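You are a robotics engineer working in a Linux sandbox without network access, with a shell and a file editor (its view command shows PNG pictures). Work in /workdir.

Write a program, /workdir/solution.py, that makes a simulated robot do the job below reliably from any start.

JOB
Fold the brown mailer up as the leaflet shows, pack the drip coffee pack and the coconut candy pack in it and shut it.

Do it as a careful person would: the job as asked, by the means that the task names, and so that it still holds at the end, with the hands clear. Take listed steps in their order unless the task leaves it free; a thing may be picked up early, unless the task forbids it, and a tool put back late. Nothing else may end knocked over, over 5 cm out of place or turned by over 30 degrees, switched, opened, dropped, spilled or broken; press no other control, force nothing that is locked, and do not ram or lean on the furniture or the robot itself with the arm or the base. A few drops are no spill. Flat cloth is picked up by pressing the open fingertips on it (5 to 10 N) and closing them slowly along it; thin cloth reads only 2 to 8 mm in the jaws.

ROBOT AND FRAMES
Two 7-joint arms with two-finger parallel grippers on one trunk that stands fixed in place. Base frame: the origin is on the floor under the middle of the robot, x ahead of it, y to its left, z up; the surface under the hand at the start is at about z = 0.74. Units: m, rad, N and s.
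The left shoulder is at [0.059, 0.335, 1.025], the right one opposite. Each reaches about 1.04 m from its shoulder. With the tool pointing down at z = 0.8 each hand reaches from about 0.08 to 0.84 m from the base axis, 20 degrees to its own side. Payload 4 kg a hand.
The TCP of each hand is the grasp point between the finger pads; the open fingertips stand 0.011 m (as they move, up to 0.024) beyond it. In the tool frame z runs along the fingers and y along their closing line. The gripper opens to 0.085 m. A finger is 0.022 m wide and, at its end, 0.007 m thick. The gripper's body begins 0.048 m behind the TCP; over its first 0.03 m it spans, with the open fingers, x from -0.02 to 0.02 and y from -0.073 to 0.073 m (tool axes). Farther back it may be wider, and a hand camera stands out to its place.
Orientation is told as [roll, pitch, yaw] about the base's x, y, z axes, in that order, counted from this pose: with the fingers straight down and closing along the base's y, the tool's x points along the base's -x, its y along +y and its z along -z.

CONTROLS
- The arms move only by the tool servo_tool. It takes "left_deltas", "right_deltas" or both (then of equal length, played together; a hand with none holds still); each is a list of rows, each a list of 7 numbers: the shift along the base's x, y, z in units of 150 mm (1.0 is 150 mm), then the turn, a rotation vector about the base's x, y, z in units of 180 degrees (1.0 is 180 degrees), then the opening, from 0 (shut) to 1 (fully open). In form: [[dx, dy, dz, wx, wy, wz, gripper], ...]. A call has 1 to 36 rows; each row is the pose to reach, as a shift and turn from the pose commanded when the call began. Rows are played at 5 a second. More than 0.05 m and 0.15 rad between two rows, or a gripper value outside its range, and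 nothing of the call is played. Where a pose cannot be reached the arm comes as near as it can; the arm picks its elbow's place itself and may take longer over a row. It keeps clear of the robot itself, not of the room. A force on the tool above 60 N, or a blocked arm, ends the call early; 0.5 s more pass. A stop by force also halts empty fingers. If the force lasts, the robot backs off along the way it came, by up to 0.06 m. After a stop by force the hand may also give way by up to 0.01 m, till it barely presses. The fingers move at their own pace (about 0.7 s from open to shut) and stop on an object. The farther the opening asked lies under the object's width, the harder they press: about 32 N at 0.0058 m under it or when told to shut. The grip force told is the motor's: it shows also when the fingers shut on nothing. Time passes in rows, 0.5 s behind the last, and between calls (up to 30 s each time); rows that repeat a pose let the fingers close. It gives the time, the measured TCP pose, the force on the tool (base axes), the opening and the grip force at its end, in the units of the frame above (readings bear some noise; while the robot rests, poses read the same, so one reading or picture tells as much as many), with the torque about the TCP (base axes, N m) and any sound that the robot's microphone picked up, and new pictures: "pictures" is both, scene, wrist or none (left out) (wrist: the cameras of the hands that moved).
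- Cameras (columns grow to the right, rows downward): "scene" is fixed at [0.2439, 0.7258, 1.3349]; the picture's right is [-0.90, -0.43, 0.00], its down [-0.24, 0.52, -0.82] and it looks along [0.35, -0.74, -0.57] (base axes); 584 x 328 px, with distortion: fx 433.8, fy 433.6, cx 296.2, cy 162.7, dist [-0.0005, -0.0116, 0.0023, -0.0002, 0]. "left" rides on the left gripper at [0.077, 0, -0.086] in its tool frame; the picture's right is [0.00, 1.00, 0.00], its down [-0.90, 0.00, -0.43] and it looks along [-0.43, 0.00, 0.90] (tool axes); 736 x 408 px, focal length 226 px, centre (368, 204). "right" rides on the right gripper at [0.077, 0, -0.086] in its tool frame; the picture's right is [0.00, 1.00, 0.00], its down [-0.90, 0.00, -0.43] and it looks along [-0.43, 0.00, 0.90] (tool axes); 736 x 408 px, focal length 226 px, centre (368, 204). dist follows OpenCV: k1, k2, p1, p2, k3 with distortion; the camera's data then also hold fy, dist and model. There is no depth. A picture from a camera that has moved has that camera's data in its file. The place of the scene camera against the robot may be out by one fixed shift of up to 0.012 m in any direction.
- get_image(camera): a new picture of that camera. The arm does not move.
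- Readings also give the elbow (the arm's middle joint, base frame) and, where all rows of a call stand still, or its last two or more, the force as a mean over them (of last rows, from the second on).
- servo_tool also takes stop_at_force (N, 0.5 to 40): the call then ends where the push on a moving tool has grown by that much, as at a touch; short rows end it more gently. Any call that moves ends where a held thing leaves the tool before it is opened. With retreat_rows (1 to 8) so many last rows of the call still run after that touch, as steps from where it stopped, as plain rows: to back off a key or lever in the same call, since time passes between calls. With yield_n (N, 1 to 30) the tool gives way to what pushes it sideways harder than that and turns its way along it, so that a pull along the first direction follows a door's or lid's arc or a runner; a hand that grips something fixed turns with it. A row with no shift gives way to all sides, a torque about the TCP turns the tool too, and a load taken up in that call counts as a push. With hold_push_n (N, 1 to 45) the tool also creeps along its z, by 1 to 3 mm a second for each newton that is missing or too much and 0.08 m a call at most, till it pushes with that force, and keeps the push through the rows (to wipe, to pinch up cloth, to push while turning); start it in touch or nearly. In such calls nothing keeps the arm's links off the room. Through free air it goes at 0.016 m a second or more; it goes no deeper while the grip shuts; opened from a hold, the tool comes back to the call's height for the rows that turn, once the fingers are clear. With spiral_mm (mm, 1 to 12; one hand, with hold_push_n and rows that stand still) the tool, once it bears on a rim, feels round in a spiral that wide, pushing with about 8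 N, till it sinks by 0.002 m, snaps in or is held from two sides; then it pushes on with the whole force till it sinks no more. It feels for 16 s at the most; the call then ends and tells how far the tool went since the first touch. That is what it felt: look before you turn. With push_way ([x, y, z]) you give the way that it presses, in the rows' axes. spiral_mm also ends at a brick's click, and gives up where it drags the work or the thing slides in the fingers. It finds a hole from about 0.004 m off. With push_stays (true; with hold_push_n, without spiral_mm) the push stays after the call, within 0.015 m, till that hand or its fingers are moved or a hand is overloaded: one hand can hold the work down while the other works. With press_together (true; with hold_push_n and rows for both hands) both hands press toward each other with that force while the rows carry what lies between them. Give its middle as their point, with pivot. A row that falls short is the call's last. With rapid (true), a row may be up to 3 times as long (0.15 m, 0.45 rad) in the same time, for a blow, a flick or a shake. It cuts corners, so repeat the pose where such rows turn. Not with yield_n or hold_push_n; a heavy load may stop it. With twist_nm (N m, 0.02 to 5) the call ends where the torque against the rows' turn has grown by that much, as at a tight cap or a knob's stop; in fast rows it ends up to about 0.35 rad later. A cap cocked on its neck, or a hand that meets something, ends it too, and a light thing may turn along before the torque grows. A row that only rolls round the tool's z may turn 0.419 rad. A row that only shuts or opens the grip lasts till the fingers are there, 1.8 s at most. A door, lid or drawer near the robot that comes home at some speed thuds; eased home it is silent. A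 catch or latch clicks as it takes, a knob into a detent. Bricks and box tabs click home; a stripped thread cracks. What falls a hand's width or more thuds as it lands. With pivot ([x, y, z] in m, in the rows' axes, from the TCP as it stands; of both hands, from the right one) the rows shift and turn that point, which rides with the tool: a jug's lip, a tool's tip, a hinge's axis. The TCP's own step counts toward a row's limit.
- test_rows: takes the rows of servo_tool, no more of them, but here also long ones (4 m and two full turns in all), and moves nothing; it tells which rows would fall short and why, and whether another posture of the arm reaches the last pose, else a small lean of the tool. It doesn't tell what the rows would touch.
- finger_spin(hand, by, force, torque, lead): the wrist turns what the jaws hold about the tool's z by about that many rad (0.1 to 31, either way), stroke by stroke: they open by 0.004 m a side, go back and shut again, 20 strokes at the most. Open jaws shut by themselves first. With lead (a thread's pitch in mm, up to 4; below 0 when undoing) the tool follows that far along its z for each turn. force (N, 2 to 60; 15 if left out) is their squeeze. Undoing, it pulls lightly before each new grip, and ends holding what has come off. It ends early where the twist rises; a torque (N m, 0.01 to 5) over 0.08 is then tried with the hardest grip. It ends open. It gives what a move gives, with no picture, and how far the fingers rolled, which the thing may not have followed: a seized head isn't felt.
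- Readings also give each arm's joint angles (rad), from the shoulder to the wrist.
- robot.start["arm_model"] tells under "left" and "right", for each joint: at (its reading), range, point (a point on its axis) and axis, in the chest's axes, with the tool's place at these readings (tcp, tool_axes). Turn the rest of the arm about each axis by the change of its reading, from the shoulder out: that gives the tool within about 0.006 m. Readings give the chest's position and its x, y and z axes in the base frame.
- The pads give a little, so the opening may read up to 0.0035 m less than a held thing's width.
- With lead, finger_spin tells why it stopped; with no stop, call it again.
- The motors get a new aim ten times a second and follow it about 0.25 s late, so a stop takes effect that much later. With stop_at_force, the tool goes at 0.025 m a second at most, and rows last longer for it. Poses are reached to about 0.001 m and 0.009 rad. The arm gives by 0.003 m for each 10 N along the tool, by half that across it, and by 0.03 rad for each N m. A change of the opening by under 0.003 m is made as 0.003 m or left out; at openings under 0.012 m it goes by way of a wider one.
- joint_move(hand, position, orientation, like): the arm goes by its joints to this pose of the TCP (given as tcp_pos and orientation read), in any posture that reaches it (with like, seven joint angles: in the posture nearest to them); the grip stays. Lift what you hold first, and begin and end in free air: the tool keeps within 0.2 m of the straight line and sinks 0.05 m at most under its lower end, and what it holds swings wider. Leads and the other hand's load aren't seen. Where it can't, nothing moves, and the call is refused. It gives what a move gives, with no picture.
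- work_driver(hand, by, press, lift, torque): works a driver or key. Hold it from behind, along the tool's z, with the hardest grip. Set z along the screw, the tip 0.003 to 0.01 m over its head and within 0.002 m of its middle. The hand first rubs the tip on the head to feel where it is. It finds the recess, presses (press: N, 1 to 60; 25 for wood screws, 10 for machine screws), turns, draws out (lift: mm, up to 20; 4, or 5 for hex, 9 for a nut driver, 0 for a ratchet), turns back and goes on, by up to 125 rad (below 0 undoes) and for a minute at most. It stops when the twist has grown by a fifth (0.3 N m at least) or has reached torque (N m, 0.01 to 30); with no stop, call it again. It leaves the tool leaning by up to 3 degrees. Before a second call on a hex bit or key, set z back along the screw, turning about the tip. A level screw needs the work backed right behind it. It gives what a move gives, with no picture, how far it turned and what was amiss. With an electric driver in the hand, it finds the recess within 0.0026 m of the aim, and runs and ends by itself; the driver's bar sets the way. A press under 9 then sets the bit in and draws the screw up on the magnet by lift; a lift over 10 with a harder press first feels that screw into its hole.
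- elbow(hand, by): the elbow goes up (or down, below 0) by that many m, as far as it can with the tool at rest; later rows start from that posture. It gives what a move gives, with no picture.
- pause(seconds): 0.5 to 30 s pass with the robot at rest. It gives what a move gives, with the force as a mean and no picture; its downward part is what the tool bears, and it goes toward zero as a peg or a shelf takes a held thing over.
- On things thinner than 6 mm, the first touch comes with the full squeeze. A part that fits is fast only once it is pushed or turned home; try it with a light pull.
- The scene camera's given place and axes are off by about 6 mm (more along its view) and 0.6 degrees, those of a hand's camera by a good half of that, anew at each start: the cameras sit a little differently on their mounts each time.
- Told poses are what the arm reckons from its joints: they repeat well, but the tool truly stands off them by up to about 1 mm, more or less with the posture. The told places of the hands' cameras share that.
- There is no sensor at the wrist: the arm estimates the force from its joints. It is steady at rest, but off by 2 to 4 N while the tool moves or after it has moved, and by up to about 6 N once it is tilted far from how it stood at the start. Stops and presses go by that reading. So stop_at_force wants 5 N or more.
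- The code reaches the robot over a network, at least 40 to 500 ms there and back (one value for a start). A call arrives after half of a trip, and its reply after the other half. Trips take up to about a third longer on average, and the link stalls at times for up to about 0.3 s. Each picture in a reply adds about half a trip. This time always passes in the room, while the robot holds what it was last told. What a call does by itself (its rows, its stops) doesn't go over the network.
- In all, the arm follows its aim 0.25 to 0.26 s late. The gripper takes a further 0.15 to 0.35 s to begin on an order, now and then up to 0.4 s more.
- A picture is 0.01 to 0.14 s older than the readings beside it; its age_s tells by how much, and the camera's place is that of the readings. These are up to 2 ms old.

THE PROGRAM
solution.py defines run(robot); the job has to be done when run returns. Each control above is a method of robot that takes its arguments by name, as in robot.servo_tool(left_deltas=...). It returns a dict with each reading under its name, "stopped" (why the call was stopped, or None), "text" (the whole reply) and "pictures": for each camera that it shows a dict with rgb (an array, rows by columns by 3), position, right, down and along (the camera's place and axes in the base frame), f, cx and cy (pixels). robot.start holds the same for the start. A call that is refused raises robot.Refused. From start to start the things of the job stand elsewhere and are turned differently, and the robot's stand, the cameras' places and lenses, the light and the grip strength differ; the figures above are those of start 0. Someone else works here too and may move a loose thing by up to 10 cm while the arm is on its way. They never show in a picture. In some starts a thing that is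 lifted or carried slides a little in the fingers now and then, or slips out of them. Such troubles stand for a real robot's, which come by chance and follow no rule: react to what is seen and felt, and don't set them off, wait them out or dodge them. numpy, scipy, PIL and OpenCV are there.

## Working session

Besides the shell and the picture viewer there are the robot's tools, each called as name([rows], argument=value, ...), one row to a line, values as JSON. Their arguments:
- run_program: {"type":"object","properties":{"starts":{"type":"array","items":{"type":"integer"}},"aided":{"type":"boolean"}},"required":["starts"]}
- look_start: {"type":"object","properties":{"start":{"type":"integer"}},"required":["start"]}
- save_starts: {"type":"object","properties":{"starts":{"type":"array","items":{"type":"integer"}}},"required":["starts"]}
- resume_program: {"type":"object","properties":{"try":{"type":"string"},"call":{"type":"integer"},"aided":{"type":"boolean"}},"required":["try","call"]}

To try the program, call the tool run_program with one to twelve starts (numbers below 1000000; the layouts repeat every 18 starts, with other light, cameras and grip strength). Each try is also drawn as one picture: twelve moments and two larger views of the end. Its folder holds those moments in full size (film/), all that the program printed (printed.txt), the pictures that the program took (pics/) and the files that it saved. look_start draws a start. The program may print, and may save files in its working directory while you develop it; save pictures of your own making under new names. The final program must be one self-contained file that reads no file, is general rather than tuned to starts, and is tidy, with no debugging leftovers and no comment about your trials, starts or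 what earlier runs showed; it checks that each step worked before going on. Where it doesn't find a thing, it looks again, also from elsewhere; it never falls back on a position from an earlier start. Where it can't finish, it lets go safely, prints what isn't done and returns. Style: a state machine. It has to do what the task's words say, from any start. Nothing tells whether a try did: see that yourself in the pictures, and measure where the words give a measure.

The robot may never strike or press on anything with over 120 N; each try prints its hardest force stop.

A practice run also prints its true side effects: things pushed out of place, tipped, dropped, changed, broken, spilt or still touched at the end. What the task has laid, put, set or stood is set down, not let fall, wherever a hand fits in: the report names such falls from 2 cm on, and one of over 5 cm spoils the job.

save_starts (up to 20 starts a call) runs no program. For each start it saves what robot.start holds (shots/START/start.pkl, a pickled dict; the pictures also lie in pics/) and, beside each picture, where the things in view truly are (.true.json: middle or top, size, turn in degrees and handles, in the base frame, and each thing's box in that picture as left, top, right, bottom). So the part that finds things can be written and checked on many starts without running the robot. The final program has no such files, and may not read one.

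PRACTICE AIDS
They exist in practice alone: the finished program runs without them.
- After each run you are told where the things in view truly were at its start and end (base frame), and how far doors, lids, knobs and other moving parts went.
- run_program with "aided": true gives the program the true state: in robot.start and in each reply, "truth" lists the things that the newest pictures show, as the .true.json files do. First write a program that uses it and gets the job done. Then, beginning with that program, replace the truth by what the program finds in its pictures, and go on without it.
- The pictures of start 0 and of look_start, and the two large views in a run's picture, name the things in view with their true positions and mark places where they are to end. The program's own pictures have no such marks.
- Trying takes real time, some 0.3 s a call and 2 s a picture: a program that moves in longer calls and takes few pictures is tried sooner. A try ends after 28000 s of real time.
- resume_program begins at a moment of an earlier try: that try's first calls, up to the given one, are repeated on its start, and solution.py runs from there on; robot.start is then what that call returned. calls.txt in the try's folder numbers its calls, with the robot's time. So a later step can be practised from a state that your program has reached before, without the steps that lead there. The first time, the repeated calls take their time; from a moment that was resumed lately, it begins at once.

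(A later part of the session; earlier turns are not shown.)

```bash
cd /workdir && ls -la . src && cat build.sh && cat src/a_motion.py
```

```text
.:
total 120
drwxr-xr-x  8 agent agent  4096 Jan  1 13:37 .
drwxr-xr-x 22 root  root   4096 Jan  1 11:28 ..
-rwxr-xr-x  1 agent agent   137 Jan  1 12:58 build.sh
-rw-r--r--  1 agent agent  5257 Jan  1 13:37 dry.py
-rw-r--r--  1 agent agent   512 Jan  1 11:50 e1.py
-rw-r--r--  1 agent agent  1943 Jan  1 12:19 e2.py
-rw-r--r--  1 agent agent  2350 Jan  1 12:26 e3.py
-rw-r--r--  1 agent agent  1646 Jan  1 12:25 kin.py
-rw-r--r--  1 agent agent  3982 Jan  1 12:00 lib0.py
-rw-r--r--  1 agent agent   677 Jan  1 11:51 mont.py
-rw-r--r--  1 agent agent  1074 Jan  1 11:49 ortho.py
drwxr-xr-x  2 agent agent  4096 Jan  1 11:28 pics
drwxr-xr-x 36 agent agent  4096 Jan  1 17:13 runs
drwxr-xr-x 20 agent agent  4096 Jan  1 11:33 shots
-rw-r--r--  1 agent agent 32986 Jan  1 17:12 solution.py
drwxr-xr-x  2 agent agent  4096 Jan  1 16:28 src
drwxr-xr-x  3 agent agent  4096 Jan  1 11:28 start0
-rw-r--r--  1 agent agent   289 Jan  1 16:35 t1.py
drwxr-xr-x  2 agent agent  4096 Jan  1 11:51 v

src:
total 52
drwxr-xr-x 2 agent agent  4096 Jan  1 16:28 .
drwxr-xr-x 8 agent agent  4096 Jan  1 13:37 ..
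-rw-r--r-- 1 agent agent  8714 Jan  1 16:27 a_motion.py
-rw-r--r-- 1 agent agent 12757 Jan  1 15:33 c_fold.py
-rw-r--r-- 1 agent agent  8838 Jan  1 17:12 c_shut.py
-rw-r--r-- 1 agent agent  2388 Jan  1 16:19 dev.py
#!/bin/bash
cd /workdir; cat src/[a-c]_*.py src/dev.py "$@" > solution.py; python3 -c "import ast;ast.parse(open('solution.py').read())"
import numpy as np
import cv2
from scipy.spatial.transform import Rotation

DEG = np.pi / 180
EX, EY, UP = np.eye(3)
TOOL_DOWN = np.diag([-1.0, 1.0, -1.0])
NOSE = 0.024          # shut fingertips beyond the TCP
STROKE = 0.085        # widest opening
PAD_WIDTH = 0.022
PAD_THICK = 0.007


class Trouble(Exception):
    """A step did not come off."""


def vec(*a):
    return np.array(a, float)


def unit(v):
    return v / np.linalg.norm(v)


def turn(axis, degrees):
    return Rotation.from_rotvec(np.asarray(axis, float) * degrees * DEG).as_matrix()


def wrap(degrees):
    return (degrees + 180) % 360 - 180


def sin(degrees):
    return np.sin(degrees * DEG)


def cos(degrees):
    return np.cos(degrees * DEG)


def tool_axes(lean, yaw):
    """Tool axes for a wrist that leans toward lean[:2] (degrees) and a roll of yaw."""
    return turn([-lean[1], lean[0], 0], 1) @ turn(UP, yaw) @ TOOL_DOWN


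def lean_and_yaw(axes):
    back = -axes[:, 2]
    flat = np.hypot(back[0], back[1])
    lean = back[:2] * np.arctan2(flat, back[2]) / DEG / max(flat, 1e-9)
    rest = turn([-lean[1], lean[0], 0], -1) @ axes @ TOOL_DOWN
    return lean, np.arctan2(rest[1, 0], rest[0, 0]) / DEG


def tip_reach(opening):
    """How far the fingertips stand beyond the TCP at this opening."""
    return np.sqrt(0.0575 ** 2 - (opening / 2 - 0.0056) ** 2) - 0.033


def tip_corners(opening, fingers=(-1, 1)):
    """Corners of the fingertips in the tool frame, from the nose."""
    outline = ((0, 0), (PAD_THICK, 0), (0.013, -0.006))
    return np.array([[x * PAD_WIDTH / 2, finger * (opening / 2 + y), tip_reach(opening) - NOSE + z]
                     for x in (-1, 1) for finger in fingers for y, z in outline])


class Pose:
    """Where the nose (the middle of the shut fingertips) is, the tool's axes and the opening."""

    def __init__(self, nose, axes, opening):
        self.nose, self.axes, self.opening = np.array(nose, float), axes, opening

    @property
    def tcp(self):
        return self.nose - NOSE * self.axes[:, 2]

    def moved(self, shift):
        return Pose(self.nose + shift, self.axes, self.opening)

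    def opened(self, opening):
        return Pose(self.nose, self.axes, opening)


def facing(camera, lean=(0, 0, 0)):
    """Tool axes with the camera on that side and the wrist leaning that way (degrees)."""
    return tool_axes(lean, np.arctan2(-camera[1], -camera[0]) / DEG)


def touching(point, way, axes, opening, fingers=(-1, 1)):
    """Pose in which the fingertips, coming along way, just touch point."""
    corners = tip_corners(opening, fingers) @ axes.T
    reach = corners @ way
    share = np.exp((reach - reach.max()) / 0.0015)
    contact = share @ corners / share.sum()
    return Pose(point - contact - way * (reach.max() - contact @ way), axes, opening)


class Hand:
    """One arm: its commanded pose, and the cutting of ways into rows."""

    def __init__(self, name, reading):
        self.name = name
        self.side = 1 if name == "left" else -1
        self.carries = False
        self.read(reading)
        self.pose = self.measured
        rough = self.side * (2.6 - self.joints[6]) / DEG
        self.yaw = rough + wrap(lean_and_yaw(self.pose.axes)[1] - rough)

    def read(self, reading):
        get = lambda key: np.array(reading[f"{self.name}_{key}"], float)
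        axes = Rotation.from_euler("xyz", get("orientation")).as_matrix() @ TOOL_DOWN
        self.measured = Pose(get("tcp_pos") + NOSE * axes[:, 2], axes, min(float(get("opening")), STROKE))
        self.force, self.joints = get("wrist_force"), get("joint angles")

    def yaw_of(self, axes):
        """The roll, counted so that the last joint never has to pass its end."""
        return self.side * ((self.side * lean_and_yaw(axes)[1] + 40) % 360 - 40)

    def adopt(self, share=1.0):
        """Take the measured pose for the commanded one."""
        old, new = self.pose, self.measured
        twist = Rotation.from_matrix(new.axes @ old.axes.T).as_rotvec()
        self.pose = Pose(old.nose + share * (new.nose - old.nose), turn(twist, share / DEG) @ old.axes, old.opening)
        self.yaw += wrap(lean_and_yaw(self.pose.axes)[1] - self.yaw)

    def rows(self, goals, step=0.035, spin=7.5):
        """Poses, one a row, that lead through the goals."""
        rows, pose, yaw = [], self.pose, self.yaw
        for goal in goals:
            lean0, lean1 = lean_and_yaw(pose.axes)[0], lean_and_yaw(goal.axes)[0]
            same = np.allclose(goal.axes, pose.axes, atol=0.02)
            yaw1 = yaw + wrap(lean_and_yaw(goal.axes)[1] - yaw) if same else self.yaw_of(goal.axes)
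            between = lambda t: tool_axes(lean0 + t * (lean1 - lean0), yaw + t * (yaw1 - yaw))
            swing = 100 / DEG * max(Rotation.from_matrix(between(t + 0.01) @ between(t).T).magnitude() for t in (0, 0.5, 0.99))
            count = int(np.ceil(max(np.linalg.norm(goal.nose - pose.nose) / step, swing / spin, 1) - 1e-6))
            for t in np.arange(1, count + 1) / count:
                rows.append(Pose(pose.nose + t * (goal.nose - pose.nose), between(t), goal.opening))
            pose, yaw = goal, yaw1
        return rows

    def deltas(self, rows):
        start = self.pose
        return [[*map(float, (row.tcp - start.tcp) / 0.15),
                 *map(float, Rotation.from_matrix(row.axes @ start.axes.T).as_rotvec() / np.pi),
                 float(np.clip(row.opening / STROKE, 0, 1))] for row in rows]

    def gaps(self, rows):
        """How far the hand truly is from each row."""
        here = self.measured
        return np.array([np.linalg.norm(row.nose - here.nose) + 0.1 * np.linalg.norm(row.axes - here.axes)
                         for row in rows])

    def advance(self, rows):
        for row in rows:
            self.yaw += wrap(lean_and_yaw(row.axes)[1] - self.yaw)
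        self.pose = rows[-1]


class Arms:
    """Both arms. All motion goes through here."""

    def __init__(self, robot):
        self.robot = robot
        self.reply = robot.start
        self.left, self.right = Hand("left", robot.start), Hand("right", robot.start)

    def on(self, side):
        return self.left if side > 0 else self.right

    def other(self, hand):
        return self.on(-hand.side)

    def play(self, plan, loaded=False, **options):
        """Play rows for one or both hands. True if a touch that was asked for ended them."""
        length = max(map(len, plan.values()))
        plan = {hand: rows + rows[-1:] * (length - len(rows)) for hand, rows in plan.items()}
        first = 0
        while first < length:
            count = int(np.ceil((length - first) / np.ceil((length - first) / 36)))
            part = {hand: rows[first:first + count] for hand, rows in plan.items()}
            deltas = {f"{hand.name}_deltas": hand.deltas(rows) for hand, rows in part.items()}
            self.reply = self.robot.servo_tool(**deltas, **options)
            short = [f"{key}: {text}" for key, text in self.reply.items() if "out of reach" in key]
            stopped = self.reply["stopped"]
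            HEARD(self)
            for hand in (self.left, self.right):
                hand.read(self.reply)
            if short or stopped:
                count = 1 + np.argmin(sum(hand.gaps(rows) for hand, rows in part.items()))
            for hand, rows in part.items():
                hand.advance(rows[:count])
                if short or stopped or "hold_push_n" in options:
                    hand.adopt()
                elif not loaded:
                    hand.adopt(1.0 if np.linalg.norm(hand.measured.nose - hand.pose.nose) > 0.0015 else 0.4)
            first += count
            if stopped and "as was asked" in stopped:
                return True
            # Card that both fingers merely touched counts as held, so parting from it is no loss.
            if stopped and "left the tool" in stopped and not any(hand.carries for hand in plan):
                continue
            if short or stopped:
                raise Trouble(stopped or short[0])
        return False

    def go(self, hand, *goals, step=0.035, spin=7.5, **options):
        return self.play({hand: hand.rows(goals, step, spin)}, **options)

    def go_both(self, ways, step=0.035, **options):
        return self.play({hand: hand.rows(goals, step) for hand, goals in ways.items()}, **options)

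    def stay(self, seconds):
        self.reply = self.robot.pause(seconds=seconds)
        for hand in (self.left, self.right):
            hand.read(self.reply)

    def feel(self, hand, way, distance, force=5):
        """Move along way until the hand touches something."""
        return self.go(hand, hand.pose.moved(way * distance), step=0.0015, stop_at_force=force)
```

```bash
cd /workdir && cat src/c_fold.py
```

```text
CARD = 0.003
FORK = 0.05           # opening at which the two fingers push a panel side by side


class Frame:
    """Place of the mailer: the middle of its floor on the table, u toward the lid, v to the left of u."""

    def __init__(self, x, y, z, heading):
        self.origin, self.heading = vec(x, y, z), heading
        self.u, self.v = vec(cos(heading), sin(heading), 0), vec(-sin(heading), cos(heading), 0)

    def at(self, u, v, w=0.0):
        return self.origin + u * self.u + v * self.v + w * UP


def fork_axes(push, lean):
    """Fingers side by side across push, the camera behind them, the wrist leaning back."""
    x = -push * cos(lean) - UP * sin(lean)
    z = push * sin(lean) - UP * cos(lean)
    return np.column_stack([x, np.cross(z, x), z])


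def fork_pose(first, second, push, lean, opening=FORK):
    """Pose that puts the leading edges of the two fingertips at these points."""
    level = fork_axes(push, lean)
    y = unit(first - second) * np.sign((first - second) @ level[:, 1])
    z = unit(level[:, 2] - y * (y @ level[:, 2]))
    axes = np.column_stack([np.cross(y, z), y, z])
    return Pose((first + second) / 2 - axes @ vec(-PAD_WIDTH / 2, 0, tip_reach(opening) - NOSE), axes, opening)


def press_down(arms, hand, force):
    """Set the fingers down on the card and keep them pressing there."""
    if not arms.feel(hand, -UP, 0.022):
        raise Trouble("the holding hand found nothing to press on")
    # A pressing arm slides away from its shoulder unless it is drawn in a little.
    inward = unit(vec(0.06, 0.335 * hand.side, 0) - hand.pose.nose * vec(1, 1, 0))
    goal = hand.pose.moved(inward * 5e-5 * force)
    arms.play({hand: [goal] * 4}, hold_push_n=force, push_way=[0, 0, -1], push_stays=True)


def lift_edge(arms, hand, edge, push, length, squeeze):
    """Get the fork under the free edge of a panel that lies flat.

    One fingertip raises the edge a little by friction, the other takes it over on its flat side,
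    and both then lean back so that the edge rests on them. Returns the place of the hinge.
    """
    across = np.cross(UP, push) * (FORK + PAD_THICK) / 2
    clear = 0.004

    def pose(first, second, lean=0.0):
        return fork_pose(edge + across + first[0] * push + first[1] * UP,
                         edge - across + second[0] * push + second[1] * UP, push, lean)

    ready = pose((-0.006, 0.005), (-0.006 - clear, 0.005))
    arms.go(hand, ready.moved(0.04 * UP), ready, step=0.02)
    if not arms.feel(hand, -UP, 0.012):
        raise Trouble("no table beside the edge")
    ready = ready.moved(UP * (hand.pose.nose[2] + 0.0003 - ready.nose[2]))
    arms.go(hand, ready, loaded=True)
    if not arms.feel(hand, push, 0.014, force=6):
        raise Trouble("the edge is not where it was seen")
    edge = edge + (hand.pose.nose - ready.nose) @ push * push - 0.006 * push
    edge = edge + UP * (ready.nose[2] - pose((0, 0), (-clear, 0)).nose[2])

    def inward(height):
        return length - np.sqrt(length ** 2 - height ** 2) + squeeze

    rise = 0.008
    rows = [pose((inward(0), 0), (-clear, 0))] * 2
    rows += [pose((inward(h), h), (-clear, 0.0005)) for h in rise * vec(0.3, 0.65, 1, 1)]
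    rows += [pose((inward(rise), rise), (s, 0.0005)) for s in (0, inward(rise), inward(rise))]
    rows += [pose((-0.002, rise), (inward(rise), 0.0005))]
    rows += [pose((-0.002, rise), (inward(rise + h), h)) for h in rise * vec(0.5, 1)]
    for height, lean in zip(np.linspace(2 * rise, 0.036, 8), np.linspace(0, 45, 8)):
        tip = (inward(height) + rise * sin(lean), height - rise * cos(lean))
        rows.append(pose(tip, tip, lean))
    arms.play({hand: rows}, loaded=True)
    return edge + length * push + CARD / 2 * UP


def behind_panel(hinge, push, angle, radius, axes, opening=FORK, fingers=(-1, 1)):
    """Pose in which the fingertips touch the outside of a panel raised to angle, radius from its hinge."""
    along = -push * cos(angle) + UP * sin(angle)
    inward = push * sin(angle) + UP * cos(angle)
    return touching(hinge + along * radius - inward * CARD / 2, inward, axes, opening, fingers)


def raise_back_wall(arms, box):
    pusher = arms.on(box.u[1])
    holder = arms.other(pusher)
    push = -box.u
    fork = fork_axes(push, 48)
    hold = lambda u, w=0.008: touching(box.at(u, 0, CARD + w), -UP, fork_axes(-push, 40), 0.05)
    above = Pose(box.at(0.32, 0, 0.1), fork_axes(push, 0), FORK)
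    high = Pose(box.at(-0.18, 0, 0.2), fork_axes(-push, 0), 0.05)
    arms.go_both({holder: [high, hold(-0.08, 0.06), hold(-0.08)], pusher: [above.moved(0.1 * UP), above]})
    press_down(arms, holder, 25)
    hinge = lift_edge(arms, pusher, box.at(0.300, 0), push, 0.3615, 0.002)
    swing = [behind_panel(hinge, push, a, np.interp(a, (8, 45), (0.348, 0.334)), fork) for a in (8, 15, 25, 35, 45, 55, 65, 75, 85)]
    arms.go(pusher, *swing, loaded=True)
    arms.go(pusher, *swing[-2:1:-1], step=0.04)
    arms.go(holder, holder.pose.moved(0.025 * UP), hold(-0.07, 0.035), step=0.008)
    arms.go(pusher, *swing[1::-1], step=0.025)
    arms.go(holder, hold(-0.048, 0.03), hold(-0.048), step=0.01)
    press_down(arms, holder, 25)
    hinge = hinge + 0.123 * box.u
    swing = [behind_panel(hinge, push, a, np.interp(a, (12, 60), (0.225, 0.212)), fork) for a in (12, 20, *range(30, 121, 15))]
    arms.go(pusher, *swing, step=0.03, loaded=True)
    arms.go(pusher, *swing[-2:1:-1], behind_panel(hinge, push, 8, 0.21, fork), step=0.04)
    arc = lambda angles: [behind_panel(hinge, push, a, 0.047, fork_axes(push, min(48, 180 - a))) for a in angles]
    arms.go(pusher, *arc([35]), step=0.02, loaded=True)
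    arms.go(pusher, *arc(range(45, 140, 10)), step=0.012, loaded=True)
    arms.go(pusher, *arc((145, 155, 164)), step=0.003, loaded=True)
    arms.stay(30); peek(arms, 'max')
    arms.go(pusher, *arc(range(155, 60, -15)), step=0.012); peek(arms, 'rel')
    back = pusher.pose.moved(-0.07 * push)
    arms.go(pusher, back, back.moved(-0.04 * push + 0.1 * UP))
    arms.go(holder, holder.pose.moved(0.04 * UP), holder.pose.moved(0.07 * UP + 0.08 * push))


def raise_front_wall(arms, box):
    holder = arms.on(box.u[1])
    pusher = arms.other(holder)
    push = box.u
    near = box.v if box.v[0] < 0 else -box.v
    hinge = box.at(-0.0615, 0, CARD / 2) - 0.02 * near
    fork = fork_axes(push, 45)
    ready = behind_panel(hinge, push, 14, 0.085, fork)
    arms.go(pusher, ready.moved(0.06 * UP - 0.02 * push), ready)
    axes = facing(-push, 35 * near - 8 * push)
    hold = touching(box.at(0.018, 0, CARD + 0.008) + 0.03 * near, -UP, axes, 0)
    beside = Pose(box.at(0.16, 0, 0.31), facing(-push), 0)
    over = Pose(box.at(0.005, 0, 0.31), facing(-push), 0)
    arms.go(holder, Pose(beside.nose + 0.04 * push, holder.pose.axes, 0), beside, over, hold.moved(-0.12 * axes[:, 2]), hold)
    press_down(arms, holder, 25)
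    arc = lambda angles: [behind_panel(hinge, push, a, 0.05, fork) for a in angles]
    arms.go(pusher, *arc(range(22, 140, 10)), step=0.012, loaded=True)
    arms.go(pusher, *arc((142, 152, 160)), step=0.003, loaded=True)
    arms.stay(30); peek(arms, 'max')
    arms.go(pusher, *arc(range(155, 60, -15)), step=0.012); peek(arms, 'rel')
    back = pusher.pose.moved(-0.05 * push)
    arms.go(pusher, back, back.moved(-0.04 * push + 0.1 * UP))
    arms.go(holder, hold.moved(-0.12 * axes[:, 2]), over, Pose(over.nose + 0.3 * push, over.axes, 0)); peek(arms, 'end')


def carry_by_front_wall(arms, hand, box, goal):
    """Take the standing front wall between the fingers and slide the mailer to goal."""
    side = np.sign(box.v[0]) if abs(box.v[0]) > 0.5 else 1
    grip = lambda frame, w, opening: Pose(frame.at(-0.0625, 0, w), facing(side * frame.v), opening)
    arms.go(hand, grip(box, 0.17, 0.04).moved(-0.05 * box.u), grip(box, 0.1, 0.04), grip(box, 0.025, 0.04))
    arms.go(hand, *[grip(box, 0.025, 0)] * 4, loaded=True)
    swing = wrap(goal.heading - box.heading)
    steps = [Frame(*(box.origin + t * (goal.origin - box.origin)), box.heading + t * swing) for t in np.linspace(0, 1, 9)[1:]]
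    arms.go(hand, *[grip(frame, 0.025, 0) for frame in steps], step=0.015, spin=4, loaded=True)
    arms.go(hand, *[grip(goal, 0.025, 0.03)] * 4, grip(goal, 0.14, 0.03)); peek(arms, 'let go')


def hold_floor(arms, box, side):
    """The hand of that side of the mailer pins its floor, leaning out of the other's way."""
    out = side * box.v
    hand = arms.on(out[1])
    axes = facing(out, 22 * out)
    hold = touching(box.at(-0.012, 0.03 * side, CARD + 0.008), -UP, axes, 0)
    arms.go(hand, aside(box, side, axes), hold.moved(-0.11 * axes[:, 2] - 0.01 * box.u), hold.moved(-0.02 * axes[:, 2]), hold)
    press_down(arms, hand, 22)
    return hand


def aside(box, side, axes, opening=0):
    """A pose high beside the mailer in which the hand can turn freely."""
    return Pose(box.at(-0.05, 0.24 * side, 0.19), axes, opening)


def let_go(arms, hand, box, side):
    pose = hand.pose
    arms.go(hand, pose.moved(-0.03 * pose.axes[:, 2]), pose.moved(-0.12 * pose.axes[:, 2] - 0.01 * box.u), aside(box, side, pose.axes))


def fold_ears(arms, box, side):
    out = side * box.v
    hand = arms.on(out[1])
    for end in (1, -1):
        hinge, inward = box.at(0.0625 * end, 0.095 * side), -end * box.u
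        axes = facing(-box.u, 50 * out - (15 if end > 0 else 0) * box.u)

        def at(angle, radius):
            pose = touching(hinge + radius * (out * cos(angle) + inward * sin(angle)),
                            inward * cos(angle) - out * sin(angle), axes, 0)
            return pose.moved(UP * (box.origin[2] + 0.016 - pose.nose[2]) - (inward * cos(angle) - out * sin(angle)) * CARD / 2)

        sweep = [at(a, np.interp(a, (-40, 0, 50, 90), (0.055, 0.048, 0.048, 0.04))) for a in range(-42, 154, 15)]
        outside = sweep[0].moved(0.07 * out + 0.01 * UP)
        if end > 0:
            arms.go(hand, aside(box, side, axes), Pose(box.at(0, 0.24 * side, 0.06), axes, 0))
        arms.go(hand, outside, sweep[0])
        arms.go(hand, *sweep, step=0.012, loaded=True)
        arms.stay(5)
        arms.go(hand, *sweep[-2:-7:-1], sweep[-7].moved(0.07 * out + 0.01 * UP), step=0.015)
    arms.go(hand, aside(box, side, hand.pose.axes))


def fold_side(arms, box, side):
    out = side * box.v
    hand = arms.on(out[1])
    cams = ('scene', arms.other(hand).name)
    arms.go(hand, aside(box, side, fork_axes(-out, 0), FORK))
    lift_edge(arms, hand, box.at(0, 0.233 * side), -out, 0.135, 0.003)
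    foot = box.at(0, 0.098 * side, CARD / 2)
    swing = [behind_panel(foot, -out, a, 0.118, fork_axes(-out, 45)) for a in range(18, 89, 10)]
    arms.go(hand, *swing, step=0.02, loaded=True)
    arms.go(hand, *swing[-2:0:-1], step=0.03)
    clear = hand.pose.moved(0.07 * out)
    arms.go(hand, clear)

    def roll(hinge, angle, radius, lean, opening):
        return behind_panel(hinge, -out, angle, radius, facing(-box.u, lean * out), opening, (-side,))

    way = [roll(foot, a, 0.118, 45, 0.07) for a in (30, 45, 60, 75, 90)]
    arms.go(hand, Pose(box.at(-0.02, 0.31 * side, 0.1), facing(-box.u, 20 * out), 0.07), way[0].moved(0.04 * out))
    top = foot + 0.063 * UP
    way += [roll(top, a, 0.053, np.interp(a, (90, 180), (45, 22)), 0.07) for a in range(100, 181, 10)]
    arms.go(hand, *way[:5], step=0.015, loaded=True)
    arms.go(hand, *way[5:10], step=0.008, loaded=True)
    arms.go(hand, *way[10:], step=0.008, loaded=True); peek(arms, '180', cams)
    way = []
    for angle in range(186, 265, 6):
        opening = 0.05
        for _ in range(4):
            pose = roll(top - 0.007 * out, angle, 0.047, np.interp(angle, (200, 255), (22, 0)), opening)
            outer = ((pose.nose + tip_corners(opening, (side,)) @ pose.axes.T - foot) @ out).min()
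            opening += CARD / 2 + np.interp(angle, (180, 210), (0.012, 0)) - outer
        way.append(pose)
    arms.go(hand, *way[:5], step=0.003, loaded=True); peek(arms, '210', cams)
    arms.go(hand, *way[5:10], step=0.003, loaded=True); peek(arms, '240', cams)
    for opening, height in ((0.028, 0.021), (0.022, 0.022), (0.016, 0.024), (0.012, 0.025), (0, 0.025)):
        pinch = Pose(box.at(0, (0.0995 - opening / 2 - (0.005 if opening == 0 else 0)) * side, height), facing(-box.u), opening)
        arms.go(hand, *[pinch] * 5, loaded=True)
    peek(arms, 'shut', cams)
    free = pinch.opened(0.03)
    arms.go(hand, *[free] * 4, free.moved(0.07 * UP)); peek(arms, 'open', cams)
    over = Pose(box.at(0, 0.0945 * side, 0.075), free.axes, 0)
    arms.go(hand, *[over.moved(0.02 * UP)] * 3, over)
    arms.feel(hand, -UP, 0.016, force=8); peek(arms, 'pressed', cams); print(hand.measured.nose[2] - .74)
    arms.go(hand, over.moved(0.06 * UP), aside(box, side, free.axes)); peek(arms, 'free', cams + (hand.name,))
```

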